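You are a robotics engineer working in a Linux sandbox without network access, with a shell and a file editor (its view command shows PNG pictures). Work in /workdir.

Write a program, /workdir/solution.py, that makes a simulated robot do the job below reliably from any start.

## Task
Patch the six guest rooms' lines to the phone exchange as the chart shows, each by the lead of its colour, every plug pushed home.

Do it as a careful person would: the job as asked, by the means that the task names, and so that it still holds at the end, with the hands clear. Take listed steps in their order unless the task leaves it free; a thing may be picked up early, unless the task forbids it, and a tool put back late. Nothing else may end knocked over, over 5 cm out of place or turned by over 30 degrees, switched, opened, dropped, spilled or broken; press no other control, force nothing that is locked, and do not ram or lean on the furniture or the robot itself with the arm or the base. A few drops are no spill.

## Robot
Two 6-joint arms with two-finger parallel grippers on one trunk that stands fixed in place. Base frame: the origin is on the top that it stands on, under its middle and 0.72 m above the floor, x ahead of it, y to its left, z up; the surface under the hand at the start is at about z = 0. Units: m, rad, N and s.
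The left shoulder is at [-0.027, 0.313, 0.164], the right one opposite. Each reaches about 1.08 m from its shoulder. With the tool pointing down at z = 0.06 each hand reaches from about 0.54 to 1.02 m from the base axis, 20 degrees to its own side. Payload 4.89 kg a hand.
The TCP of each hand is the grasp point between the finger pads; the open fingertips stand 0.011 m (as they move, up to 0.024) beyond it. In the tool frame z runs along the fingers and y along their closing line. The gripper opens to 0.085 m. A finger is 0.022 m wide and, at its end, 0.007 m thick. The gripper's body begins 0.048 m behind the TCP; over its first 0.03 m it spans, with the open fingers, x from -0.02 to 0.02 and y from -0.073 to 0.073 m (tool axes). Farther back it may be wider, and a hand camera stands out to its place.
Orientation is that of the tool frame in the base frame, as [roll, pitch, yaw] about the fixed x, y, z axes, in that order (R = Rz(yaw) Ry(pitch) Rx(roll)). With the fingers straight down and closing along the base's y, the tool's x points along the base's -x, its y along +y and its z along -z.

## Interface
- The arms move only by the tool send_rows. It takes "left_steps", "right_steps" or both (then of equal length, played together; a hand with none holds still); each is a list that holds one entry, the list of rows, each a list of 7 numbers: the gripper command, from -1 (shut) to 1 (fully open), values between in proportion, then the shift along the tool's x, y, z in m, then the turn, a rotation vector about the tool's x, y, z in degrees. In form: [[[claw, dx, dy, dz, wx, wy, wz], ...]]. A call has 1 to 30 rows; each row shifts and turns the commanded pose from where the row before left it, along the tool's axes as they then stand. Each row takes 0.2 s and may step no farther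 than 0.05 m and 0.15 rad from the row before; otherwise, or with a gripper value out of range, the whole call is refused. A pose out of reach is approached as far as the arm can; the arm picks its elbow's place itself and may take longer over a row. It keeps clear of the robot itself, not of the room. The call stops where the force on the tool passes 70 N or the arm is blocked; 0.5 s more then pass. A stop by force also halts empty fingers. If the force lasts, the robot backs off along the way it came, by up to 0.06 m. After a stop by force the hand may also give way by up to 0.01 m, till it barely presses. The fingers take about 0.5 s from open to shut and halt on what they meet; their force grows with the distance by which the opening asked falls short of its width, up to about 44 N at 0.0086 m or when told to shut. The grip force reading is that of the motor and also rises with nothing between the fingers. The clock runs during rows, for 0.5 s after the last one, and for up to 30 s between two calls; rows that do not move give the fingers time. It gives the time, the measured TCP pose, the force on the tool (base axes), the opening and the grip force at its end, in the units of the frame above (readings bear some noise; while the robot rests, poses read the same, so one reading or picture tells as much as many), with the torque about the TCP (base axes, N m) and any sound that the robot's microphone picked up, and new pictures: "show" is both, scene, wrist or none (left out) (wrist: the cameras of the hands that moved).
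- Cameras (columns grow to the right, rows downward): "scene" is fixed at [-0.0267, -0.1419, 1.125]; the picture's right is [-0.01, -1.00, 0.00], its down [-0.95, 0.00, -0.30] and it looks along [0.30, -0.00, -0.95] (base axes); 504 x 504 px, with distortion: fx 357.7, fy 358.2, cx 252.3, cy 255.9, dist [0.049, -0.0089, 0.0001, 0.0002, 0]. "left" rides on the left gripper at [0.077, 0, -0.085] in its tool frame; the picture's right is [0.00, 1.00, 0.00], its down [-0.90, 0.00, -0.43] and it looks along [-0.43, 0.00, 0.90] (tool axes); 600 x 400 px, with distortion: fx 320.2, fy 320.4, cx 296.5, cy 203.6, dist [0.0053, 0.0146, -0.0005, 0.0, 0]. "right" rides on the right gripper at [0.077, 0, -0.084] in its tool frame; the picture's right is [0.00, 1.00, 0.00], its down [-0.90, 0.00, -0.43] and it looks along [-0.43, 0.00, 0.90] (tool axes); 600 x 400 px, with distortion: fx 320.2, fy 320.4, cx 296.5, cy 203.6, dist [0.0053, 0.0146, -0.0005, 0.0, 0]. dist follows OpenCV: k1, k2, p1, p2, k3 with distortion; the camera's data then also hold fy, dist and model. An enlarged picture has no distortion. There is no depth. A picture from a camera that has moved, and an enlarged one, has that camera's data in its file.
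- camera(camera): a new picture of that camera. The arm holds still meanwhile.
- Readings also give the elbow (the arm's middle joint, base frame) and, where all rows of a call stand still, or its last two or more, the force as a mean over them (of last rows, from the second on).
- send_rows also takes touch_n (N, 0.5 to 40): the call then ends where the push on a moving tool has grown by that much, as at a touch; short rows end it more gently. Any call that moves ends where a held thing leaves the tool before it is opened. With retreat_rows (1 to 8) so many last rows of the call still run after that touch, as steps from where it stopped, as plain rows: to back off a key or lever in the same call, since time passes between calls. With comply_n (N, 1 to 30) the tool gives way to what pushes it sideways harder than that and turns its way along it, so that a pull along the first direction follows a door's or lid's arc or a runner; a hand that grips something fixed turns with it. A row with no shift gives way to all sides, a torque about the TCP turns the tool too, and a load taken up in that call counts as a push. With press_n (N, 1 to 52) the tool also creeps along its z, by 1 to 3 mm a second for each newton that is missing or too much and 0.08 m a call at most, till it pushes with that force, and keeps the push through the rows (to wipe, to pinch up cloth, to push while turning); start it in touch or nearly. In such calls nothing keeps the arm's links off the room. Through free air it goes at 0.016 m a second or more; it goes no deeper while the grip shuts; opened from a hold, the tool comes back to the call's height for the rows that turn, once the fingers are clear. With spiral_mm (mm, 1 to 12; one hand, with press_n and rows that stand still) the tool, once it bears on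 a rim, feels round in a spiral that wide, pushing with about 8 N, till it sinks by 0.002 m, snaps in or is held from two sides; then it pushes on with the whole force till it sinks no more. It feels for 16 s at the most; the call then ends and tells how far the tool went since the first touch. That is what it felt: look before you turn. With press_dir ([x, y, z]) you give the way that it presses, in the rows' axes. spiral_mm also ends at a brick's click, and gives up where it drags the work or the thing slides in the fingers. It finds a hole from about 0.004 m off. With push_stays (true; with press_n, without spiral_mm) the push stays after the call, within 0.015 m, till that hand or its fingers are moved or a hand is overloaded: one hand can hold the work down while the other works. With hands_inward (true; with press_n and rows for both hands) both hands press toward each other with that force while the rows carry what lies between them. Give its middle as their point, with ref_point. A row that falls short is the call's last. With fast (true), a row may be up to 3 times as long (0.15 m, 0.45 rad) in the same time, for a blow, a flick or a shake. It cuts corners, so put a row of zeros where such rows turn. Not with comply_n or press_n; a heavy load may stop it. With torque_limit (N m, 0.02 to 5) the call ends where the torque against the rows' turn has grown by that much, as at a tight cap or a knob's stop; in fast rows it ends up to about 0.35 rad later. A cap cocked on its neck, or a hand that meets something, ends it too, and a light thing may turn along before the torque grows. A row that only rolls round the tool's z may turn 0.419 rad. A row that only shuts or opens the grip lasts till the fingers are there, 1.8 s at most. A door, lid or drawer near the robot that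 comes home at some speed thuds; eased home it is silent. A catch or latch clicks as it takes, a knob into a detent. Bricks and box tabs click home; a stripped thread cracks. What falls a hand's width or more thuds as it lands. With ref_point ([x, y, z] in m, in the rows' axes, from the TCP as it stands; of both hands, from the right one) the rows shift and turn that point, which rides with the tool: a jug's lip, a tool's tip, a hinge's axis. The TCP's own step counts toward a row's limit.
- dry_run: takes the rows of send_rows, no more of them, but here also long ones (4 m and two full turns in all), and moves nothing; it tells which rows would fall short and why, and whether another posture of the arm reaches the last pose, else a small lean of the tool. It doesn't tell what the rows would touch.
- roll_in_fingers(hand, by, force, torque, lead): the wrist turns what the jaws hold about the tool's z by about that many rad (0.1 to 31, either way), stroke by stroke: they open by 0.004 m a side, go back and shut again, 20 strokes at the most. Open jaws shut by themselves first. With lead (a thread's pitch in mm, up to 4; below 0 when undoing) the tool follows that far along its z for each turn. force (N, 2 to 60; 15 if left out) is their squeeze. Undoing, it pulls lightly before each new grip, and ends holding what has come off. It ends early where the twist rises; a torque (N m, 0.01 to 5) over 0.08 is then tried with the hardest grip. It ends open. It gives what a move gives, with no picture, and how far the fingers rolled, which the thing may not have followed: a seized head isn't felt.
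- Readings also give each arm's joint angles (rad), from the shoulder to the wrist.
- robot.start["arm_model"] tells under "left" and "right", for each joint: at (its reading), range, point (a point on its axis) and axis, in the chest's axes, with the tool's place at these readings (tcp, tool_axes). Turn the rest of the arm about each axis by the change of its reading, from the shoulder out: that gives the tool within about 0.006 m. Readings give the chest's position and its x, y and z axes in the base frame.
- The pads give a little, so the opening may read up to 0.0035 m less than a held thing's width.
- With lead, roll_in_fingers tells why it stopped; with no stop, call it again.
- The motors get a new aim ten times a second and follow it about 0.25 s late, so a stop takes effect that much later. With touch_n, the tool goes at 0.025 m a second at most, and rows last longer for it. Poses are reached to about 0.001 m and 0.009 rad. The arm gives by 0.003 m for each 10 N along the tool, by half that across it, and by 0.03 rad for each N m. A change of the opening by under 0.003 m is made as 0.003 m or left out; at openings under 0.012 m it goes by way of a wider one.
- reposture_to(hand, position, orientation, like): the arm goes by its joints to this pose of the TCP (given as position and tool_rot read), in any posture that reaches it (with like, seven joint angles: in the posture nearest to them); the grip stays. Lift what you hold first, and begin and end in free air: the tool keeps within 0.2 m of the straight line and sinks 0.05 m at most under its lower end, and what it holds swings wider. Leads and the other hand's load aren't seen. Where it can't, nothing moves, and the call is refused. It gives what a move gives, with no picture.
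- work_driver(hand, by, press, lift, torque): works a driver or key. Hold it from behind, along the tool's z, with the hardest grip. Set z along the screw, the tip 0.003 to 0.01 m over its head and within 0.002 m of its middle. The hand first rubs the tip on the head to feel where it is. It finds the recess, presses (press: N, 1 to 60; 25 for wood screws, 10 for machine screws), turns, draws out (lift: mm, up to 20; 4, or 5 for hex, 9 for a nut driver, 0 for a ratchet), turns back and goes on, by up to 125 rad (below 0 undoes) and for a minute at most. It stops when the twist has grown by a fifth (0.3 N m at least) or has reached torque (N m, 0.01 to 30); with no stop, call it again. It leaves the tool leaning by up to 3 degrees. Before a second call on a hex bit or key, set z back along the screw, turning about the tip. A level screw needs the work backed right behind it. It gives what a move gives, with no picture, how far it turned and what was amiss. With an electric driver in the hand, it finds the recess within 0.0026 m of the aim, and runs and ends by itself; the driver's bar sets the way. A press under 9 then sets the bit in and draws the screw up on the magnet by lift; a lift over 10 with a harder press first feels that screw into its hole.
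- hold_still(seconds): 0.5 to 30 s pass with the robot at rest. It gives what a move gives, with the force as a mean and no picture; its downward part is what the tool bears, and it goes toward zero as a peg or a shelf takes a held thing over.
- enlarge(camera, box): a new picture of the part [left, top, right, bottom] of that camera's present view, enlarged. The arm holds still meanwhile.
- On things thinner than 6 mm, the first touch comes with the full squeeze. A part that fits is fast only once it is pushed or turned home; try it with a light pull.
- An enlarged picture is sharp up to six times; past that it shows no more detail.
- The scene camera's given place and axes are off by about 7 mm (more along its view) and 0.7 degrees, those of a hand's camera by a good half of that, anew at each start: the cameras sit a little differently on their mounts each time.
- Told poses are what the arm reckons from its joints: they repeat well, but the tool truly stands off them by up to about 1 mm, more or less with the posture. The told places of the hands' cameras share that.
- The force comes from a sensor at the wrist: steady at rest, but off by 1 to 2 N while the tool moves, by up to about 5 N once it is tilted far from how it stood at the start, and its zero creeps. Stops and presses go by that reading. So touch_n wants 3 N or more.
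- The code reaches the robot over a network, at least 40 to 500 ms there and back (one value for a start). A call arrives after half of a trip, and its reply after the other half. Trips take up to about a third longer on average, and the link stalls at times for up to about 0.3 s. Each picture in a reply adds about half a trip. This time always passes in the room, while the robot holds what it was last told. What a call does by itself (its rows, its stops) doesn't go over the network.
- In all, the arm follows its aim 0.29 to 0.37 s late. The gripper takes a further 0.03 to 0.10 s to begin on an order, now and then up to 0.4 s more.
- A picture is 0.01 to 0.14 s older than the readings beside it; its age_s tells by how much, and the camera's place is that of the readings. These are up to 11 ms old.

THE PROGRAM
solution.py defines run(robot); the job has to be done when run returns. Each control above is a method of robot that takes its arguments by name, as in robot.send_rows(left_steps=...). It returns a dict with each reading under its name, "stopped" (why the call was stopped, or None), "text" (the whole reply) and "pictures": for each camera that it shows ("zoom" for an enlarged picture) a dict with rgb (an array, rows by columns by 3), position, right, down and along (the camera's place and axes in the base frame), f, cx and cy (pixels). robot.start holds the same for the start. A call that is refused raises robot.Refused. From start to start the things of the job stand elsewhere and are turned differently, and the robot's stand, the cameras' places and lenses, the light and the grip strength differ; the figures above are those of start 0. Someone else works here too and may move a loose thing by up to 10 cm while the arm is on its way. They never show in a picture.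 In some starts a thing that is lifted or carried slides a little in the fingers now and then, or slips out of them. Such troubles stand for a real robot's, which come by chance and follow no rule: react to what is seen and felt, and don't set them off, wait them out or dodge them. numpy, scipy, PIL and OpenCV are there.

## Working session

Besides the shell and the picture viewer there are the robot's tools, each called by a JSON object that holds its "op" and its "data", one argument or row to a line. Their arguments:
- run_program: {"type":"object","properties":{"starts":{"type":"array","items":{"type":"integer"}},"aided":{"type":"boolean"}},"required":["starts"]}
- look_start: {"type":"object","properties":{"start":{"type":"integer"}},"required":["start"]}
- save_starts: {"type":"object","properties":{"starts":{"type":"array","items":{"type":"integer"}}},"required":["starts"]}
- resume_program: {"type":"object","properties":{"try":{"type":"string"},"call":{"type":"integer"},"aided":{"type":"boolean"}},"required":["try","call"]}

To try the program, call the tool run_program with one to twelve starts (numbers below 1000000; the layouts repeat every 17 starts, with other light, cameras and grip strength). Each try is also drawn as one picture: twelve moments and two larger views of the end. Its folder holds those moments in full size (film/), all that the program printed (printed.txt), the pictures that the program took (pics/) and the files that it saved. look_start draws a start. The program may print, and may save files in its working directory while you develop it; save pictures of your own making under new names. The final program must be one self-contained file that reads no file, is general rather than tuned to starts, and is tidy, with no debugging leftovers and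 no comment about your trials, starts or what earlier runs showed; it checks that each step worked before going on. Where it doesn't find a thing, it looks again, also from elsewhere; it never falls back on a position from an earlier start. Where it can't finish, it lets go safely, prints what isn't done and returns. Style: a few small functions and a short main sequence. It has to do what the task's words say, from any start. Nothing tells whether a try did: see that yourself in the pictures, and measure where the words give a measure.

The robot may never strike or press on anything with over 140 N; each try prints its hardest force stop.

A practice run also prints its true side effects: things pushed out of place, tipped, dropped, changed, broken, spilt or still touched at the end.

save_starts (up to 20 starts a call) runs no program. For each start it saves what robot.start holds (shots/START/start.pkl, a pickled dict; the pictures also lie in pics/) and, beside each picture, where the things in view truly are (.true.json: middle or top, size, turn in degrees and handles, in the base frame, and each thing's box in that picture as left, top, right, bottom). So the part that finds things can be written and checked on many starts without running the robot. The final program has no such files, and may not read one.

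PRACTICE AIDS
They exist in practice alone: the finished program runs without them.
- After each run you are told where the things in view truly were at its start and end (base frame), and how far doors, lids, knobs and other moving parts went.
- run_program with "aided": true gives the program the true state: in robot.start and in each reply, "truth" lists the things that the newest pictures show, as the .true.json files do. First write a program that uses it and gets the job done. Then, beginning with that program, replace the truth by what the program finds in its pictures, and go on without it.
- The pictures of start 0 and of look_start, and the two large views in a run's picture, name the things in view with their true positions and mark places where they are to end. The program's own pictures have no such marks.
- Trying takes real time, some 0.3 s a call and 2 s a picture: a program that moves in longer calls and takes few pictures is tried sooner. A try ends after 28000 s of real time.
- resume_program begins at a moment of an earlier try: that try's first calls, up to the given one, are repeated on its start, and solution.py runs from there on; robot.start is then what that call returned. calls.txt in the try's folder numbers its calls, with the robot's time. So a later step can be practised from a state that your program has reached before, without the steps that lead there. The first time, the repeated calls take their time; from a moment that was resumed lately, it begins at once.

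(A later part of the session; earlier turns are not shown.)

```bash
cd /workdir && cat src/f_desk.py
```

```text
# ---------------------------------------------------------------- moving about the desk

CARRY_LEVEL, TRAVEL_LEVEL, LANES = 0.085, 0.11, (-0.09, -0.06, -0.035)
LEAST_HAND_RADIUS, LEAST_WRIST_RADIUS = 0.13, 0.29
DESK_BEHIND, DESK_HALF_WIDTH = 0.44, 0.74
CAMERA_POLE = link_solid((0, 0, 0), (0, 0, 0.5), 0.03), Solid(np.vstack(
    [block([-0.055, 0.055], [-0.055, 0.055], [0, 0.02]), block([-0.04, 0.075], [-0.03, 0.03], [0.115])]), False)
NARROW_GAP, WIDE_GAP, LOOKING_GAP = 20 * MM, 26 * MM, 60 * MM

# Postures from which to look at the desk: the hand's yaw and pitch, and the view's angle to the fingers.
FROM_ABOVE = [(yaw, pitch, 15) for yaw in (0, -90, 90) for pitch in (0, 20, 40)]
STRAIGHT_DOWN = (0, 15, 15), (0, 28, 28), (-90, 20, 20), (90, 20, 20)

# The ways to hold a plug so that it can go into a jack, as the hand's frame in the plug's.
JACK_GRIPS = [pose((-back * MM, 0, 0), pitch=lean) @ pose(yaw=yaw)
              for yaw in (0, 180) for back, lean in ((3, 0), (6, 7), (9, 15))]


@dataclass(frozen=True)
class Jack:
    box: int
    number: int

    def frame(self, arm, depth=HOME):
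        """The frame of a plug whose nose is so deep in this jack."""
        return arm.boxes[self.box] @ shift(*JACKS[self.number]) @ shift(depth - NOSE_TIP)

    def approach(self, arm, grip, depth=-3.5 * MM):
        """The places by which a hand comes down in front of this jack."""
        front = arm.place_for(self.frame(arm, depth) @ grip)
        return at_level(front, CARRY_LEVEL), front

    def __str__(self):
        return f"room 11{self.number + 1}" if self.box == GUESTS else f"exchange {'ABCDEF'[self.number]}"


ALL_JACKS = [Jack(box, number) for box in (GUESTS, EXCHANGE) for number in range(len(JACKS))]


@functools.lru_cache
def hand_outline(gap):
    """Points on the fingers, gripper, wrist and camera, in the hand's frame."""
    inner = gap / 2 / MM
    heights, depths, widths = np.transpose([
        (-2.5, 11, inner + 7), (1.5, 11, inner + 12.5), (5.5, 11, inner + 14.5), (35, 11, inner + 16),
        (44, 19, inner + 31), (55, 20, inner + 33), (88, 25, 68), (105, 38, 68), (120, 40, 45), (190, 42, 42),
        (210, 55, 55), (330, 60, 60)])
    points = [block([-105, -80, -55], [-25, 0, 25], [85, 110, 135])]
    for z in [-2.5, 1.5, *np.arange(5.5, 110, 5), *np.arange(120, 331, 30)]:
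        ys = np.linspace(inner if z < 70 else 0, np.interp(z, heights, widths), 3)
        points.append(block(np.linspace(-1, 1, 4) * np.interp(z, heights, depths), [*ys, *-ys], [z]))
    return np.vstack(points) * MM


def finger_solids(arm):
    inner = arm.gap / 2 / MM - 3
    return [Solid(apply(arm.frame, block([-13, 13], [side * inner, side * (inner + 12)], [0, 40]) * MM), False)
            for side in (1, -1)]


def link_solids(arm, frame):
    """The base, shoulder and upper arm with the hand at this frame."""
    joints = arm.joints(frame)
    corners = [(*arm.base, 0.03), *([] if joints is None else joints[:3])]
    return [link_solid(start, end, LINK_RADIUS + 0.015) for start, end in zip(corners, corners[1:])]


def rest_place(arm):
    return np.array([0.27, arm.sign * 0.15, 0.6, 0, 0, 0])


def clearance(points, solids):
    return min((solid.distance(points).min() for solid in solids), default=1.0)


def off_base(arm, place):
    """The place with the hand leant and drawn away from its own arm's base; None if it is far enough."""
    frame = frame_of(place)
    radius = np.linalg.norm(place[:2] - arm.base)
    out = np.array([*(place[:2] - arm.base), 0]) / radius
    push = max(0, LEAST_HAND_RADIUS - radius)
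    lean = np.arcsin(max(-1, (LEAST_WRIST_RADIUS - radius - push) / WRIST[2])) - np.arcsin(frame[:3, 2] @ out)
    frame = twist([0, 0, 0, *np.cross((0, 0, lean), out)]) @ frame
    return np.array([*(place[:3] + push * out), *place_of(frame, place[3])[3:]]) if lean > 0 else None


def round_base(arm, corners):
    """The way through the corners, bent where the hand would come too near its own arm's base."""
    places = [corners[0]]
    for start, end in zip(corners, corners[1:]):
        steps = np.linspace(start, end, int(np.linalg.norm((end - start)[:2]) / 0.035) + 2)[1:]
        *between, last = [off_base(arm, place) for place in steps]
        places += [place for place in between if place is not None] + [end if last is None else last]
    return [*places[:-1], corners[-1]]


class Desk:
    """The two arms, of which one works at a time, and what is known of the things on the desk."""

    def __init__(self, robot):
        self.arms = [Arm(robot, side) for side in ("left", "right")]
        self.working = set(self.arms)
        self.no_direct = False  # DEV
        self.middle, self.solids = shift(0.3), []
        self.hands = {jack: [] for jack in ALL_JACKS}
        self.wanted, self.seated, self.draped = {}, {}, set()
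        self.overview, self.last_seen, self.tried, self.on_side, self.last_roll = None, {}, [], [], 0

    def local(self, points):
        """Points as seen from the middle between the two boxes."""
        return apply(inv(self.middle), points)

    def nearest_first(self, point):
        return sorted(self.arms, key=lambda arm: -arm.sign * self.local(point)[1])

    def seats(self, colour):
        """Where the plugs of a colour sit in their jacks."""
        return [jack.frame(self.arms[0])[:3, 3] for jack in self.seated if self.wanted[jack] == colour]

    def seat(self, jack):
        """Note that a plug sits in this jack, and keep the fingers off it and its stiff end of cord."""
        self.seated[jack] = Solid(apply(jack.frame(self.arms[0]), [*BODY, *ring(-38 * MM, 4 * MM)]))

    def room(self, arm, frame, gap):
        """How far hand and arm stay from the boxes, the chart and the walls; -1 if out of reach."""
        joints = arm.joints(frame)
        if joints is None:
            return -1.0

        def leeway(points):
            x, y, _ = self.local(points).T
            return min(clearance(points, self.solids), DESK_BEHIND - x.max(), DESK_HALF_WIDTH - np.abs(y).max())

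        links = np.linspace(joints[2:-1], joints[3:], 6).reshape(-1, 3)
        return min(leeway(apply(frame, hand_outline(gap))), min(leeway(links), *links[:, 2]) - LINK_RADIUS)

    def over_boxes(self, points):
        """Which of the points lie over the boxes or the plugs in them, or behind them."""
        x, y, _ = self.local(points).T
        return (x > -0.055) & (np.abs(y) < BOX_SPACING + 0.01)

    def in_lane(self, place, lane, level):
        """The place drawn back to a lane in front of the boxes."""
        x, y, _ = self.local(place[:3])
        return np.array([*apply(self.middle, (min(x, lane), y, 0))[:2], level, *place[3:]])

    def is_free(self, arm, places, first=None):
        """Whether the way through the places is roomy, or at least no tighter than at its ends."""
        room = [self.room(arm, frame_of(place), arm.gap) for place in arm.path(places, 0.025, 15, first)]
        return min(room) >= min(0.012, room[0], max(room[-1], 0)) - 2 * MM

    def route(self, arm, goal, then=()):
        """Places that lead the hand clear of everything to the goal, or None. Leads go by a lane."""
        carrying = arm.gap == 0
        level = CARRY_LEVEL if carrying else TRAVEL_LEVEL
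        first, last = (at_level(place, max(place[2], level)) for place in (arm.aim, goal))
        low = min(first[2], last[2])
        lanes = [[self.in_lane(place, lane, low) for place in (first, last)] for lane in LANES]
        level_way = [at_level(first, low), at_level(last, low)]
        turn_first = [np.array([*first[:3], *last[3:]]), at_level(last, max(first[2], last[2]))]
        if not carrying:
            ways = [[], level_way, turn_first, lanes[1]]
        elif self.over_boxes(np.linspace(first, last, 20)[:, :3]).any():
            ways = [*lanes, level_way]
        else:
            ways = [level_way, *lanes]
        for way in ways:
            places = [*round_base(arm, [first, *way, last]), goal]
            if self.is_free(arm, places, first) and arm.can_reach(*places, *then):
                return places
        return None

    def straighten(self, arm):
        """Stand a steeply leaning hand upright, if need be farther from its arm's base."""
        if frame_of(arm.aim)[2, 2] < 0.85:
            self.back_out(arm)

    def back_out(self, arm):
        """Leave a cramped posture: away from the arm's base, upward and upright."""
        bearing = np.degrees(np.arctan2(*(arm.aim[:2] - arm.base)[::-1]))
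        for up, away, aside in itertools.product((0.04, 0.15), (0.06, 0.15, 0), (0, 0.1, -0.1)):
            moved = arm.aim + [*apply(pose(yaw=bearing), (away, aside, up)), 0, 0, 0]
            places = [at_level(arm.aim, arm.aim[2] + 0.01), moved, moved * [1, 1, 1, 1, 0, 0]]
            if self.is_free(arm, places) and arm.can_reach(*places):
                return arm.go_or_return(*places)
        return False

    def travel(self, arm, goal, then=()):
        places = self.route(arm, goal, then)
        return places is not None and arm.go_or_return(*places)

    def park(self, arm):
        rest = rest_place(arm)
        for _ in range(3):
            if self.travel(arm, rest):
                self.working.discard(arm)
                return
            if not self.travel(arm, rest + [0.1, -arm.sign * 0.1, -0.2, 0, 0, 0]):
                self.back_out(arm)
        raise Trouble(f"the {arm.side} arm did not get out of the way")

    def use(self, arm):
        """Make room for an arm by parking the other one."""
        for other in self.working - {arm}:
            self.park(other)
        self.working.add(arm)

    def lookouts(self, point, distance, postures):
        """Arms and places from which to look at a point; first those that are new and from which little is hidden."""
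        around, found = block(*[np.linspace(-0.09, 0.09, 7)] * 2, [0.01]) + (*point[:2], 0), []
        for rank, (arm, other) in enumerate(itertools.permutations(self.nearest_first(point))):
            solids = self.solids + link_solids(other, frame_of(rest_place(other)))
            for number, posture in enumerate(postures):
                place = arm.viewpoint((*point[:2], 0), distance, *posture)
                frame = frame_of(place)
                if self.room(arm, frame, LOOKING_GAP) > 0.02:
                    rays = np.linspace(around, (frame @ arm.camera_in_hand)[:3, 3], 20)
                    hidden = np.any([solid.distance(rays) < 0 for solid in solids + link_solids(arm, frame)], (0, 1))
                    found.append((40 * hidden.mean() + 8 * rank + number + 2 * self.tries_near(frame, 0.04), arm, place))
        return [(arm, place) for _, arm, place in sorted(found, key=lambda item: item[0])]

    def survey(self, point, size=0.15, distance=0.38, postures=FROM_ABOVE):
        """A look from above at the desk within `size` of a point, or None if no camera gets there."""
        for arm, place in self.lookouts(point, distance, postures):
            self.use(arm)
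            arm.gap = LOOKING_GAP
            if self.travel(arm, place):
                arm.robot.tag = 'survey'  # DEV
                self.tried.append(arm.frame)
                view = arm.look(apply(pose((*point[:2], 0), place[3]), [(-size, 0, 0), (size, 0, 0)]))
                if arm.table_tint is None:
                    around = grid(*[np.linspace(-0.08, 0.08, 40)] * 2, [0])[:, :, 0] + point
                    arm.table_tint = np.median(tints(sample(view.rgb, view.project(around))), (0, 1))
                return self.see(arm, view)
        return None

    def see(self, arm, view):
        """The view with its leads and loose plugs made out."""
        solids = [*self.solids, *CAMERA_POLE, *finger_solids(arm)]
        solids += [solid for each in self.arms for solid in link_solids(each, each.frame)]
        sight = Sight(view, arm.table_tint, solids)
        arm.robot.note(solids=[(q.planes, np.unique(q.points.astype(np.float32), axis=0)[::1 if len(q.points) < 900 else 4], q.coloured) for q in solids], tint=arm.table_tint)  # DEV
        sight.plugs = [plug for plug in sight.plugs if all(
            np.linalg.norm(view.project(seat) - view.project(plug.frame[:3, 3])) > 0.012 * sight.scale
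            for seat in self.seats(plug.colour))]
        self.last_seen.update({plug.colour: plug.frame[:3, 3] for plug in sight.plugs if plug.is_clear})
        return sight

    def tries_near(self, frame, distance):
        """How often a hand has been to about this place for the present jack; in the same posture counts more."""
        return sum(1 + 0.5 * np.allclose(frame, earlier, atol=0.08)
                   for earlier in self.tried if apart(frame, earlier) < distance)


# ---------------------------------------------------------------- getting to know the desk

def raise_arms(desk):
    for arm in sorted(desk.arms, key=lambda arm: arm.sign * arm.aim[1]):
        arm.go(at_level(arm.aim, max(arm.aim[2], 0.33)), (0.36, arm.sign * 0.36, 0.5, 0, 0, 0))


def locate_boxes(desk, arm):
    """Find the boxes from above, looking again until they are in the middle of the picture."""
    for y in (0, 0.15, -0.12):
        middle = shift(0.3, y)
        for _ in range(3):
            arm.go(arm.viewpoint(apply(middle, (0.04, 0, BOX_HEIGHT)), 0.40, slant=15))
            guess, (score, middle) = middle, find_boxes(arm.look())
            print('boxes', round(score, 2), middle[:2, 3], yaw_of(middle))  # DEV
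            if score > 0.45 and apart(guess, middle) < 0.03:
                desk.middle = middle
                boxes = [middle @ shift(y=side * BOX_SPACING / 2) for side in (1, -1)]
                desk.solids = [box_solid(box) for box in boxes]
                return boxes
    raise Trouble("the jack boxes were not found")


def calibrate(desk, arm, boxes):
    """Look at the jacks from several sides to learn the camera's mount and the boxes' frames."""
    sightings, arm.boxes = [], boxes
    for which in (GUESTS, EXCHANGE)[::arm.sign]:
        for yaw, pitch, distance in ((0, -20, 0.24), (-35, -15, 0.2), (0, 0, 0.2), (35, -15, 0.2)):
            row = apply(arm.boxes[which], block([0], [-0.125, 0.125], [0.01, 0.06]))
            if any(desk.travel(arm, arm.viewpoint(row.mean(0), distance, yaw, lean, 28)) for lean in (pitch, 0)):
                view = arm.look(row)
                sightings.append((view, which, find_jacks(view, arm.boxes[which], which, 0.02)))
                arm.mount, arm.boxes, _ = adjust(sightings, boxes)
    sightings = [(view, which, find_jacks(view, arm.boxes[which], which, 3 * MM)) for view, which, _ in sightings]
    arm.mount, arm.boxes, misfit = adjust(sightings, boxes)
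    print('calibrated', arm.side, [len(s[2]) for s in sightings], round(misfit, 2), (arm.boxes[0] + arm.boxes[1])[:3, 3] / 2)  # DEV
    if sum(len(jacks) for _, _, jacks in sightings) < 12 or misfit > 1.5:
        raise Trouble(f"the {arm.side} camera did not make out the jacks")
    desk.solids[:2] = map(box_solid, arm.boxes)


def learn_reach(desk, arm):
    """Note for each jack the grips in which this arm can bring a plug to it."""
    arm.gap = NARROW_GAP
    desk.travel(arm, arm.place_for(desk.middle @ shift(0, -arm.sign * 0.1, 0.2)))
    for jack, grip in itertools.product(ALL_JACKS, JACK_GRIPS):
        above, front = jack.approach(arm, grip, -5 * MM)
        if desk.route(arm, above, [front]) is not None:
            desk.hands[jack].append((arm, grip))
    print('reach', arm.side, [''.join(str(i) for i, g in enumerate(JACK_GRIPS) if any(a is arm and h is g for a, h in desk.hands[j])) for j in ALL_JACKS])  # DEV


def study_chart(desk, arm):
    """Read which colour each jack is to get, looking again until the chart is clear."""
    for y in (0, 0.1, -0.1):
        chart = desk.middle @ shift(0.18, y)
        for _ in range(3):
            centre = apply(chart @ SHEET, (0.15, 0, 0))
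            any(desk.travel(arm, arm.viewpoint(centre, 0.40, 0, pitch, 19)) for pitch in (-30, -20, -10))
            view = arm.look()
            score, chart = find_chart(view, desk.middle)
            rows = read_chart(view, chart)
            print('chart', round(score, 2), chart[:2, 3], yaw_of(chart), rows)  # DEV
            if rows and score > 0.62:
                desk.solids.append(chart_solid(chart))
                desk.wanted = {Jack(box, number): COLOURS.index(colour)
                               for colour, numbers in rows.items() for box, number in enumerate(numbers)}
                return
    raise Trouble("the chart could not be read")


def get_to_know(desk):
    left, right = desk.arms
    raise_arms(desk)
    desk.use(left)
    calibrate(desk, left, locate_boxes(desk, left))
    study_chart(desk, left)
    learn_reach(desk, left)
    desk.use(right)
    calibrate(desk, right, left.boxes)
    learn_reach(desk, right)


def order_leads(desk):
    """Look over both sides of the desk; the leads' colours, side by side and uppermost first.

    That side begins whose loose ends will be drawn farthest in front of the boxes.
    """
    breaks = np.zeros(len(COLOURS))
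    for x, y in ((0.14, -0.37), (-0.08, -0.37), (0.14, 0.37), (-0.08, 0.37)):
        sight = desk.survey(apply(desk.middle, (x, y, 0)))
        breaks += [sight.breaks(colour) if sight else 0 for colour in range(len(COLOURS))]
    ys = [desk.local(desk.last_seen.get(colour, (0, -1, 0)))[1] for colour in range(len(COLOURS))]
    inward = {jack: desk.local(jack.frame(desk.arms[0])[:3, 3])[1] * np.sign(ys[colour]) for jack, colour in desk.wanted.items()}
    first_side = ys[desk.wanted[min((jack for jack in inward if inward[jack] > 0), key=inward.get)]]
    print('breaks', dict(zip(COLOURS, breaks.tolist())))  # DEV
    return sorted(range(len(COLOURS)), key=lambda colour: (ys[colour] * first_side < 0, abs(ys[colour]) > BOX_SPACING, breaks[colour], abs(ys[colour])))
```

```bash
cd /workdir && sed -n 1,300p src/g_work.py
```

```text
# ---------------------------------------------------------------- choosing how to take a lead

HOVER = shift(z=0.08)
BOOT_GAP, CORD_GAP, ROLL_OVER, NOSE_DOWN = 16 * MM, 18 * MM, 58, 16
ANY_GRIPS = [pose(pitch=lean) @ pose(yaw=yaw) for yaw in (0, 180) for lean in (0, 12, -12, 25, -25, 38, -38)]
SEARCH_SPOTS = [(x, y, 0) for x in (-0.28, -0.08, 0.12, 0.3) for y in (-0.6, -0.37, -0.12, 0.12, 0.37, 0.6)]


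@dataclass
class Grasp:
    """A hand's frame around a plug or its cord.

    `grip` is that frame as seen from the plug, `jack` the one to which it can go straight, and
    `roll` the angle at which to let go so as to turn it over.
    """
    cost: float
    arm: Arm
    plug: Plug
    frame: np.ndarray
    grip: np.ndarray
    gap: float
    jack: Jack = None
    by_cord: bool = False
    roll: float = 0


def has_room(desk, arm, frame, gap):
    """Whether the open hand fits there, clear of the furniture, the cartons and the seated plugs."""
    points = apply(frame, hand_outline(gap))
    low = points[points[:, 2] < 0.066]
    in_carton = [desk.overview.label_at(low * [1, 1, 0] + [0, 0, z]) == CARTON for z in (0.012, 0.05)]
    return (arm.radius(frame) > 0.225 and not np.all(in_carton, axis=0).any()
            and clearance(low, desk.seated.values()) > 0 and desk.room(arm, frame, gap) > 2.5 * MM)


def clutter(plug, frame, gap):
    """How much of other leads lies between the open fingers, and of any lead under their tips."""
    ys = np.linspace(-1, 1, 30) * (gap / 2 + 9 * MM)
    labels = plug.sight.label_at(apply(frame, grid(np.arange(-13, 14, 2) * MM, ys, [0])[:, :, 0]))
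    return np.mean((labels <= WHITE) & ((labels != plug.colour) | (np.abs(ys) > gap / 2)))


def awkwardness(desk, arm, plug, frame, gap, shyness):
    """What speaks against putting the open hand there; infinite if it does not fit. `shyness` weighs clutter."""
    points = apply(frame, hand_outline(gap))
    plugs = [*desk.seated.values(), *(other.solid for other in plug.sight.plugs if other.is_clear)]
    to_plugs = clearance(points[points[:, 2] < 0.045], plugs)
    if to_plugs < 0 or not has_room(desk, arm, frame, gap):
        return np.inf
    lean = np.degrees(np.arccos(min(1, frame[2, 2])))
    return (lean / 30 + max(0, 5 - to_plugs / MM) / 12 + shyness * clutter(plug, frame, gap)
            + 0.3 * (arm not in desk.working) + desk.tries_near(frame, 0.012))


def off_table(frame, gap):
    """The shift along z that keeps the open fingers just above the table."""
    return shift(z=max(0, 0.9 * MM - apply(frame, hand_outline(gap))[:, 2].min()))


def plug_grasps(desk, plug, jacks):
    """The ways to take a plug by its body; those in which it can go straight to the first jack cost least."""
    hands = [(arm, grip, jack, 1.5 * rank) for rank, jack in enumerate(jacks) for arm, grip in desk.hands[jack]]
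    hands += itertools.product(desk.arms, ANY_GRIPS, [None], [2.5])
    postures = [(WIDE_GAP, 0), *((NARROW_GAP, roll) for roll in (0, 10, -10, 20, -20))]
    for (arm, grip, jack, cost), (gap, roll) in itertools.product(hands, postures):
        tilted = plug.frame @ pose(roll=roll)
        raised = off_table(tilted @ grip, gap) @ grip
        if raised[2, 3] < 5 * MM and not (jack and abs(roll) > 10):
            frame = tilted @ raised
            turn = arm.place_for(frame)[3] - arm.place_for(jack.frame(arm) @ grip)[3] if jack else 0
            cost += 9 * bool(jack and desk.no_direct)  # DEV
            cost += (awkwardness(desk, arm, plug, frame, gap, 3) + abs(roll) / 10 + 0.8 * (grip[1, 1] < 0)
                     + 2 * (abs(turn) > 200) + 4 * max(0, 0.8 - plug.score))
            yield Grasp(cost, arm, plug, frame, raised, gap, jack)


def boot_grasps(desk, plug, jacks):
    """The ways to take a plug by its round boot and roll it over, leaning first one way and then the other."""
    spots = free_spots(desk, plug, plug.frame, jacks)[:70]
    for arm, yaw, way, lean in itertools.product(desk.arms, (0, 180), (1, -1), (20, 10, 0)):
        tilted, grip = plug.frame @ pose(roll=-way * lean), pose((-25 * MM, 0, 0), yaw)
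        grip = off_table(tilted @ grip, BOOT_GAP) @ grip
        cost = 3 + awkwardness(desk, arm, plug, tilted @ grip, BOOT_GAP, 20) - lean / 10 + yaw / 300
        grasp = Grasp(cost, arm, plug, tilted @ grip, grip, BOOT_GAP, by_cord=True, roll=way * ROLL_OVER)
        if np.isfinite(cost):
            grasp.cost += next(ways_to_lay(desk, grasp, spots), [np.inf])[0] + 1.5 * (grasp.roll == desk.last_roll)
            yield grasp


def cord_grasps(desk, plug):
    """The ways to take a lead by its cord, the nearer to the plug the better."""
    bits = list(plug.sight.find_cord(plug.colour)) + [plug.frame @ shift(-26 * MM, 0, -PLUG_LEVEL)] * plug.is_clear
    for bit in sorted(bits, key=lambda bit: apart(bit, plug.frame))[:24]:
        if any(np.linalg.norm(seat - bit[:3, 3]) < 0.07 for seat in desk.seats(plug.colour)):
            continue
        bit = bit @ pose(yaw=180 * ((inv(bit) @ plug.frame)[0, 3] < 0))
        bit = min((bit @ shift(y=aside * MM) for aside in (0, 2, -2, 4, -4)),
                  key=lambda frame: clutter(plug, frame @ shift(z=2 * MM), CORD_GAP))
        length = apart(bit, plug.frame)
        for arm, grip in itertools.product(desk.arms, ANY_GRIPS):
            frame = off_table(bit @ grip, CORD_GAP) @ bit @ grip
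            cost = 3.5 + awkwardness(desk, arm, plug, frame, CORD_GAP, 20) + 0.8 * (grip[1, 1] < 0) + 15 * length
            yield Grasp(cost, arm, plug, frame, shift(-min(length, 0.06)) @ grip, CORD_GAP, by_cord=True)


def lies_on_side(desk, plug):
    return any(apart(plug.frame, frame) < 0.012 for frame in desk.on_side)


def grasps(desk, plugs, jacks):
    """All the ways to take these plugs; of a lead's two, the one nearer to the boxes goes first."""
    for plug in plugs:
        on_side = lies_on_side(desk, plug)
        for grasp in itertools.chain(plug_grasps(desk, plug, jacks) if plug.is_clear else [],
                                     boot_grasps(desk, plug, jacks) if plug.is_clear and on_side else [],
                                     cord_grasps(desk, plug)):
            grasp.cost += 12 * abs(desk.local(plug.frame[:3, 3])[1]) + 4 * (on_side and not grasp.roll)
            if np.isfinite(grasp.cost):
                yield grasp


def choose(desk, options):
    """The cheapest grasp that its arm reaches, with the route to the place above it."""
    refused = []
    for grasp in sorted(options, key=lambda grasp: grasp.cost):
        arm, place = grasp.arm, grasp.arm.place_for(grasp.frame)
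        if sum(other.by_cord == grasp.by_cord for other in refused) > 30 or any(
                other.arm is arm and np.allclose(grasp.frame, other.frame, atol=0.01) for other in refused):
            continue
        desk.use(arm)
        arm.gap = grasp.gap
        places = desk.route(arm, place_of(grasp.frame @ HOVER, place[3]), then=[place])
        if places is not None:
            return grasp, places
        refused.append(grasp)
    raise Trouble("no hand fits around the lead")


def search(desk, colour):
    """Looks for a lead: where it was last seen, at what may be its plug or cord, and ever farther off."""
    last = desk.last_seen.get(colour, desk.middle[:3, 3])
    hints = [(last, 1), *((spot, 0) for spot in apply(desk.middle, SEARCH_SPOTS))]
    hints += [(seat - (0.07, 0, 0), 0.15) for seat in desk.seats(colour)]
    visited = []
    while hints:
        hints.sort(key=lambda hint: hint[1] - np.linalg.norm(hint[0] - last))
        spot, _ = hints.pop()
        if (desk.local(spot)[0] > DESK_BEHIND - 0.08 or clearance(spot + (0, 0, 0.07), desk.solids) < 0
                or any(np.linalg.norm(spot - other) < 0.1 for other in visited)):
            continue
        visited.append(spot)
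        if sight := desk.survey(spot):
            cord = list(sight.find_cord(colour))
            hints += [(plug.frame[:3, 3], 0.3) for plug in sight.plugs if plug.colour == colour and plug.score > 0.4]
            hints += [(bit[:3, 3], 0.1) for bit in cord if not sight.view.shows(bit[:3, 3], margin=40)]
            yield sight, cord


def loose_plugs(desk, colour):
    """A lead's loose plugs or, if none shows clearly, the best guess at its loose end."""
    guesses, start = [], [*desk.seats(colour), desk.middle[:3, 3]][0]
    for looks, (sight, cord) in enumerate(search(desk, colour)):
        plugs = [plug for plug in sight.plugs if plug.colour == colour and plug.in_view]
        if any(plug.is_clear and desk.tries_near(plug.frame, 0.015) < 3.5 for plug in plugs):
            return [plug for plug in plugs if plug.is_clear]
        guesses += plugs + [Plug(colour, bit, min(0.3, np.linalg.norm(bit[:3, 3] - start) / 3), sight) for bit in cord]
        if looks >= 6 and len(guesses) > 10:
            return [max(guesses, key=lambda guess: guess.score - 0.07 * desk.tries_near(guess.frame, 0.03))]
    raise Trouble("the lead was not found")


def look_closer(desk, grasp):
    """The plug as it shows from above the grasp; the earlier guess if it does not show clearly."""
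    arm, aimed = grasp.arm, grasp.plug
    around = apply(pose(grasp.frame[:3, 3], yaw_of(grasp.frame)), block([-0.055, 0.055], [-0.085, 0.085], [0]))
    arm.robot.tag = 'hover'  # DEV
    sight = desk.see(arm, arm.look(around))
    near = [plug for plug in sight.plugs if plug.colour == aimed.colour and apart(plug.frame, aimed.frame) < 0.015]
    shown = [aimed, *(plug for plug in sight.plugs if plug.is_clear)]
    sight.plugs += [plug for plug in desk.overview.plugs if all(apart(plug.frame, other.frame) > 0.012 for other in shown)]
    if not (near or grasp.by_cord):
        raise Trouble("the plug is no longer there")
    return [plug for plug in near if plug.is_clear] or [Plug(aimed.colour, aimed.frame, aimed.score * bool(near), sight)]


def hover_over(desk, plugs, jacks):
    """Bring a hand above the handiest plug, looking again until the grasp is settled."""
    grasp, places = choose(desk, grasps(desk, plugs, jacks))
    for _ in range(3):
        if not grasp.arm.go_or_return(*places):
            break
        before, (grasp, places) = grasp, choose(desk, grasps(desk, look_closer(desk, grasp), jacks))
        if grasp.arm is before.arm and apart(grasp.frame, before.frame) < 0.03 and np.allclose(grasp.frame, before.frame, atol=0.25):
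            break
    print('  grasp', grasp.arm.side, 'boot' if grasp.roll else 'cord' if grasp.by_cord else 'direct' if grasp.jack else 'relay', 'score %.2f' % grasp.plug.score, (desk.local(grasp.frame[:3, 3]) * 1e3).round(), place_of(grasp.frame)[3:].round(), grasp.gap, grasp.arm.robot.error(grasp.plug))  # DEV
    desk.tried.append(grasp.frame)
    if not grasp.arm.go_or_return(*places[-1:] if apart(grasp.arm.frame, frame_of(places[-1])) < 0.02 else places):
        raise Trouble("the hand did not get above the lead")
    return grasp


# ---------------------------------------------------------------- taking, carrying and laying down

ON_ITS_SIDE, FLAT, ASKEW = 14.45 * MM, 15.7 * MM, 21.5 * MM
LIFTED_CORD, FREE_CORD = 0.15, 0.35
GENTLE = 8


def holds(grasp):
    least, most = (1 * MM, 9 * MM) if grasp.by_cord else (12.5 * MM, ASKEW)
    return least < grasp.arm.read("finger_gap") < most


def lower(arm, place):
    """Go down to a place, slowly at the end; tells whether nothing was in the way."""
    start = place + (arm.aim - place) * min(1, 0.018 / np.linalg.norm((arm.aim - place)[:3]))
    return arm.go(*np.linspace(start, place, 9), step=5 * MM, touch_n=GENTLE) or apart(arm.frame, frame_of(place)) < 4 * MM


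def rise(arm):
    """Draw the hand back along its fingers, and up to the height at which it carries."""
    hand = frame_of(arm.aim)
    way = np.clip((CARRY_LEVEL - hand[2, 3]) / hand[2, 2], 0.01, 0.09 if hand[2, 2] > 0.7 else 0.015)
    back = place_of(hand @ shift(z=way), arm.aim[3])
    return arm.go(back, at_level(back, max(back[2], CARRY_LEVEL)), step=5 * MM, touch_n=GENTLE)


def let_go(arm, least_gap=BOOT_GAP):
    arm.set_gap(np.clip(arm.read("finger_gap") + 6 * MM, least_gap, FULL_GAP))
    any(rise(arm) for _ in range(2))


def lift(arm):
    """Lift a lead; one that lies under a patched cord is first drawn out from beneath it."""
    low = arm.aim + [0, 0, 3 * MM, 0, 0, 0]
    if rise(arm):
        return True
    arm.go(low, step=3 * MM)
    outs = [low + [x, y, 0, 0, 0, 0] for x, y in ((-0.05, 0), (-0.03, 0.04), (-0.03, -0.04))]
    out = next((out for out in outs if arm.can_reach(out)), None)
    return out is not None and arm.go_or_return(out, step=3 * MM, touch_n=GENTLE) and rise(arm)


def take(desk, grasp):
    """Go down, shut the fingers and lift."""
    arm = grasp.arm
    if not lower(arm, place_of(grasp.frame, arm.aim[3])):
        rise(arm)
        raise Trouble("something is in the way of the fingers")
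    arm.set_gap(0)
    print('  took', arm.read("finger_gap"), arm.read("gripper_force"))  # DEV
    if holds(grasp) and not grasp.by_cord and arm.read("finger_gap") < ON_ITS_SIDE and not lies_on_side(desk, grasp.plug):
        desk.on_side.append(grasp.plug.frame)
        raise Trouble("the plug lies on its side")
    if not (holds(grasp) and lift(arm) and holds(grasp)):
        raise Trouble("the lead did not come up in the fingers")


def carry(desk, grasp, goal, then):
    """Carry the lead to the goal, stopping if it catches; False if there is no way there."""
    arm = grasp.arm
    places = desk.route(arm, goal, then)
    if places is None:
        return False
    way = np.array(arm.path(places, 0.02, 90))[:, :3]
    if np.any(desk.over_boxes(way) & (np.linalg.norm(way - goal[:3], axis=1) > 0.05)):
        desk.draped.add(grasp.plug.colour)
    if arm.go(*places, step=0.02, touch_n=GENTLE) and holds(grasp):
        return True
    if holds(grasp):
        arm.go_back(touch_n=GENTLE)
    desk.last_seen[grasp.plug.colour] = arm.frame[:3, 3]
    desk.tried += [frame_of(place) @ inv(grasp.grip) for place in then]
    raise Trouble("the lead caught or slipped on the way")


def draw_clear(desk, arm, seat):
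    """Raise the slack between a seated plug and the held one, and let it down well in front of the boxes."""
    start = arm.aim
    for lane, length in ((-0.16, 0.36), (-0.11, 0.36), (-0.11, 0.3), (-0.07, 0.3)):
        low = desk.in_lane(start, lane, CARRY_LEVEL)
        high = at_level(low, seat[2] + np.sqrt(max(0.01, length ** 2 - np.sum((low[:2] - seat[:2]) ** 2))))
        places = round_base(arm, [start, high, low, start])
        if arm.can_reach(*places):
            print('  draw', lane, length, high[2].round(2))  # DEV
            arm.go_or_return(*places, step=0.02, touch_n=GENTLE)
            return


def unhandiness(desk, spot, jacks):
    """How hard it would be to take a plug from this spot straight to one of the jacks, from 0 to 5."""
    frames = [(arm, spot @ grip) for jack in jacks for arm, grip in desk.hands[jack]]
    costs = [np.clip(60 * max(0.275 - arm.radius(frame), arm.radius(frame) - 0.88), 0, 5) for arm, frame in frames]
    for cost, (arm, frame) in sorted(zip(costs, frames), key=lambda item: item[0]):
        if (desk.room(arm, frame, WIDE_GAP) > 0.012 and desk.room(arm, frame @ HOVER @ HOVER, WIDE_GAP) > 0.01
                and has_room(desk, arm, frame, WIDE_GAP)):
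            return cost
    return 5
```

```bash
cd /workdir && sed -n 300,562p src/g_work.py
```

```text
    return 5


def cord_needed(desk, seat, point):
    """The length of the way from a seated plug to a point, round the corner of the boxes."""
    x, y, _ = desk.local(point)
    corner = apply(desk.middle, (min(x, -0.05), np.clip(y, -BOX_SPACING, BOX_SPACING), 0))
    return np.linalg.norm((seat - corner)[:2]) + np.linalg.norm((point - corner)[:2])


def free_spots(desk, plug, lying, jacks):
    """Costs and frames of the spots in the open to which a plug could be moved, the best first.

    A cord that is pushed back or bent aside arches up and tips its plug over. So the spots fan out
    from a point on the cord, and those that draw it a little straighter cost least.
    """
    lying, seats, spots = pose((*lying[:2, 3], PLUG_LEVEL), yaw_of(lying)), desk.seats(plug.colour), []
    solids = [*desk.solids, *CAMERA_POLE, *desk.seated.values()]
    solids += [other.solid for other in desk.overview.plugs if other.is_clear and apart(other.frame, plug.frame) > 0.012]
    for pull, swing in itertools.product(np.arange(-0.16, 0.25, 0.02), np.arange(-96, 97, 8)):
        spot = lying @ shift(min(pull, 0) - LIFTED_CORD) @ pose(yaw=swing) @ shift(max(pull, 0) + LIFTED_CORD) @ pose(yaw=swing / 4)
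        around = apply(spot, block(np.arange(-35, 36, 5), np.arange(-24, 25, 3), [0]) * MM)
        room = clearance(around, solids)
        if (room < 0.01 or clearance(apply(spot, block([-0.09, -0.06], [0], [0])), desk.solids) < 0
                or min(np.linalg.norm(spot[:2, 3] - arm.base) for arm in desk.arms) < 0.14):
            continue
        labels = desk.overview.label_at(around)
        covered = 25 * np.mean(labels < BARE) - 21 * np.mean(labels == plug.colour) + 1.5 * np.mean(labels == HIDDEN)
        strain = 25 * max(0, 0.02 - pull) + 4 * max(0, pull) + (swing / 50) ** 2
        strain += sum(40 * max(0, cord_needed(desk, seat, spot[:3, 3]) - FREE_CORD) for seat in seats)
        cost = unhandiness(desk, spot, jacks) + covered + strain + 30 * max(0, 0.04 - room) + 0.5 * desk.tries_near(spot, 0.03)
        spots.append((cost, spot))
    return sorted(spots, key=lambda item: item[0])


def ways_to_lay(desk, grasp, spots):
    """The cost, the spot and the hand's place for each way to lay a plug down, the best first."""
    arm, gap = grasp.arm, BOOT_GAP if grasp.by_cord else WIDE_GAP
    rolls = [(0, grasp.roll)] if grasp.roll else [(0, 0), (0.7, 20), (0.7, -20)]
    options = [(cost + extra, roll, spot) for cost, spot in spots for extra, roll in rolls]
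    offered = []
    for cost, roll, spot in sorted(options, key=lambda option: option[0]):
        frame = spot @ pose(pitch=NOSE_DOWN * bool(grasp.roll), roll=roll) @ grasp.grip
        frame = shift(z=1 * MM) @ off_table(frame, gap) @ frame
        place, spine = arm.place_for(frame), apply(frame, np.linspace((0, 0, 0), WRIST, 5))
        if (arm.radius(frame) > 0.24 and abs(place[3] - arm.place_for(grasp.frame)[3]) < 200
                and cdist(spine[:, :2], [(0, 0), *(each.base for each in desk.arms)]).min() > 0.14
                and not any(roll == other_roll and apart(spot, other) < 0.03 for other, other_roll in offered)
                and all(has_room(desk, arm, frame @ shift(z=back), gap) for back in (0, 0.015))):
            offered.append((spot, roll))
            arm.roll = roll  # DEV
            yield cost, spot, place


def lay_down(desk, grasp, jacks):
    """Lay the plug where it can be taken anew; one that lay on its side is rolled over."""
    arm, spots = grasp.arm, free_spots(desk, grasp.plug, grasp.frame @ inv(grasp.grip), jacks)
    for cost, spot, place in itertools.islice(ways_to_lay(desk, grasp, spots), 25):
        if carry(desk, grasp, at_level(place, CARRY_LEVEL), [place]):
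            print('  lay %.1f' % cost, arm.roll, (desk.local(spot[:3, 3]) * 1e3).round(), round(yaw_of(spot)))  # DEV
            lower(arm, place)
            peek(grasp, spot)  # DEV
            let_go(arm, BOOT_GAP if grasp.by_cord else WIDE_GAP)
            desk.straighten(arm)
            desk.last_seen[grasp.plug.colour] = spot[:3, 3]
            desk.last_roll = grasp.roll or desk.last_roll
            return
    raise Trouble("no free spot is in reach")


def set_down(desk):
    """Lower whatever a hand still holds until it rests, and let go."""
    for arm in desk.arms:
        if arm.gap == 0:
            if arm.read("finger_gap") > 1 * MM and arm.aim[2] > 0.02:
                lower(arm, at_level(arm.aim, 0.012))
            let_go(arm)
            desk.straighten(arm)


# ---------------------------------------------------------------- plugging in

def aimed_grip(desk, grasp, jack):
    """Look how the plug really sits in the fingers; the grip by which to aim it, or None."""
    arm = grasp.arm
    expected = arm.frame @ inv(grasp.grip)
    arm.robot.tag = 'held'  # DEV
    score, x, z, pitch = fit_held_plug(arm.look(apply(expected, [(-0.034, 0, 0), (0.04, 0, 0)])), expected)
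    arm.robot.note(grip=grasp.grip, colour=grasp.plug.colour)  # DEV
    print(f'  held {score:.2f} x {x / MM:.1f} z {z / MM:.1f} pitch {pitch:.1f} gap', arm.read("finger_gap"), arm.robot.error(Plug(grasp.plug.colour, expected, 0, None)))  # DEV
    nose = shift(NOSE_TIP - 3 * MM)
    for slant in np.clip([0, pitch / 2, pitch], -6, 6) if score > -0.45 else []:
        grip = nose @ pose(pitch=slant) @ inv(nose) @ inv(pose((x, 0, z), pitch=pitch)) @ grasp.grip
        if grip[2, 2] > 0.955 and desk.room(arm, jack.frame(arm) @ grip, FLAT) > 0.5 * MM and arm.can_reach(*jack.approach(arm, grip)):
            return grip
    return None


def push(arm, jack, grip, depth):
    """Aim the nose so deep into the jack; how deep it got and how hard it is pushed."""
    arm.move(place_of(jack.frame(arm, depth) @ grip, arm.aim[3]), step=2 * MM)
    reached = (inv(jack.frame(arm, 0)) @ arm.frame @ inv(grip))[0, 3]
    print(f'    push {depth / MM:.1f} -> {reached / MM:.1f}', arm.read("ft_force"), arm.heard)  # DEV
    return reached, -arm.read("ft_force") @ jack.frame(arm)[:3, 0]


def push_home(arm, jack, grip):
    """Push harder and harder until the plug snaps in, then ease off."""
    arm.heard = ""
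    for depth in (20 * MM, 24 * MM, 28 * MM):
        reached, _ = push(arm, jack, grip, depth)
        if "snap" in arm.heard or reached < 4 * MM:
            break
    push(arm, jack, grip, reached)
    return "snap" in arm.heard


def insert(arm, jack, grip):
    """Feel for the jack's mouth, and push the plug home where its nose goes in freely."""
    for y, z in np.array([(0, 0), (0, -1.7), (0, 1.7), (1.5, 0), (-1.5, 0), (0, -3.4), (0, 3.4)]) * MM:
        aimed = shift(0, y, z) @ grip
        _, idle = push(arm, jack, aimed, -3 * MM)
        if arm.read("finger_gap") < 12.5 * MM:
            break
        _, force = push(arm, jack, aimed, 6 * MM)
        if force - idle < 12 and push_home(arm, jack, aimed):
            print(f'  in at {y / MM:.1f} {z / MM:.1f}')  # DEV
            return True
        push(arm, jack, aimed, -3 * MM)
    print('  NOT IN')  # DEV
    return False


def plug_in(desk, grasp):
    """Take the held plug to its jack and push it home; tells whether this grasp allowed that."""
    arm, jack = grasp.arm, grasp.jack
    above, front = jack.approach(arm, grasp.grip)
    if not (ON_ITS_SIDE < arm.read("finger_gap") < FLAT and carry(desk, grasp, above, [front])):
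        return False
    for seat in desk.seats(grasp.plug.colour) if grasp.plug.colour in desk.draped else []:
        draw_clear(desk, arm, seat)
    grip = aimed_grip(desk, grasp, jack)
    if grip is None:
        return False
    above, front = jack.approach(arm, grip)
    if arm.go(above) and lower(arm, front) and insert(arm, jack, grip):
        let_go(arm)
        return True
    rise(arm)
    return False


def connect(desk, colour, jacks):
    """Put a loose plug of this colour into one of the jacks, laying it down and taking it anew as needed."""
    desk.tried, desk.on_side, desk.last_roll = [], [], 0
    for attempt in range(12):
        if desk.arms[0].robot.moves > CAP: break  # DEV
        plugs = []
        try:
            print(f'{COLOURS[colour]} -> {jacks[0]}  call {desk.arms[0].robot.n} t {desk.arms[0].robot.state["time"]}')  # DEV
            plugs = loose_plugs(desk, colour)
            desk.overview = plugs[0].sight
            meddle(desk, plugs, jacks, attempt)  # DEV
            grasp = hover_over(desk, plugs, jacks)
            take(desk, grasp)
            if grasp.jack and plug_in(desk, grasp):
                seat = grasp.jack.frame(grasp.arm)[:3, 3]
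                trail = grasp.plug.frame[:3, 3] - seat
                desk.last_seen[colour] = seat + trail * min(1, 0.22 / np.linalg.norm(trail)) - [0.03, 0, 0]
                desk.seat(grasp.jack)
                print('  OTHER JACK' * (grasp.jack != jacks[0]))  # DEV
                return True
            lay_down(desk, grasp, jacks)
        except Trouble as trouble:
            print(f"Trying the {COLOURS[colour]} lead again: {trouble}.")
            desk.tried += [plug.frame for plug in plugs]
            set_down(desk)
    return False


def patch(desk, colour):
    """Connect a lead's two ends, by preference first at the box on whose side it lies."""
    side = desk.local(desk.last_seen.get(colour, desk.middle[:3, 3]))[1]
    jacks = [jack for jack in ALL_JACKS[::1 if side > 0 else -1] if desk.wanted[jack] == colour and desk.hands[jack]]
    while (empty := [jack for jack in jacks if jack not in desk.seated]) and connect(desk, colour, empty):
        pass


def press_again(desk, jack, depth):
    """Take hold of a plug that sits only so deep in its jack, and push it home."""
    for arm, grip in desk.hands[jack]:
        desk.use(arm)
        arm.gap = NARROW_GAP
        above, around = jack.approach(arm, grip, depth)
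        if desk.travel(arm, above, [around]):
            if lower(arm, around):
                arm.set_gap(0)
                push_home(arm, jack, grip)
                arm.set_gap(NARROW_GAP)
            rise(arm)
            return


def inspect(desk):
    """Look at the jacks from straight above; how deep the plug sits in each that has its colour."""
    depths = {}
    for box in (GUESTS, EXCHANGE):
        sight = desk.survey(apply(desk.arms[0].boxes[box], (-2 * MM, 0, 0)), 0.095, 0.3, STRAIGHT_DOWN)
        arm = next(iter(desk.working))
        for jack in [jack for jack in ALL_JACKS if jack.box == box]:
            seat = jack.frame(arm)
            if sight and sight.view.shows(apply(seat, [*BODY, *BOOT])).all():
                plug = sight.fit_plug(desk.wanted[jack], seat[:3, 3], [yaw_of(seat)])
                x, y, _ = (inv(seat) @ plug.frame)[:3, 3]
                print('inspect', jack, COLOURS[plug.colour], round(plug.score, 2), round(x / MM, 1), round(y / MM, 1))  # DEV
                if plug.score > (0.15 if jack in desk.seated else 0.65) and abs(y) < 5 * MM:
                    depths[jack] = HOME + x
            elif jack in desk.seated:
                depths[jack] = HOME
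    return depths


def check_jacks(desk):
    """Push in any plug that stands out, and note which jacks are served."""
    for jack, depth in (depths := inspect(desk)).items():
        if depth < HOME - 2 * MM or jack not in desk.seated:
            print('PRESS AGAIN', jack, depth)  # DEV
            press_again(desk, jack, min(depth, HOME))
    desk.seated.clear()
    for jack in depths:
        desk.seat(jack)


def finish(desk):
    """Let go of everything, take the hands away and say what is not done."""
    set_down(desk)
    for arm in list(desk.working):
        with contextlib.suppress(Trouble):
            desk.park(arm)
    for jack in ALL_JACKS:
        if jack not in desk.seated:
            print(f"Not done: {jack} is not patched.")


def run(robot):
    robot = Tap(robot)  # DEV
    desk = Desk(robot)
    robot.desk = desk  # DEV
    try:
        get_to_know(desk)
        order = order_leads(desk)
        for _ in range(3):
            for colour in order:
                patch(desk, colour)
            check_jacks(desk)
            if robot.moves > CAP: break  # DEV
            if len(desk.seated) == len(ALL_JACKS):
                break
        desk.survey(apply(desk.middle, (-0.06, 0, 0)), 0.17)  # DEV
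    except (Trouble, robot.Refused) as trouble:
        print(f"Giving up: {trouble}.")
    finish(desk)
    print('LEFT', [str(j) for j in ALL_JACKS if j not in desk.seated], robot.n, robot.state['time'])  # DEV
```

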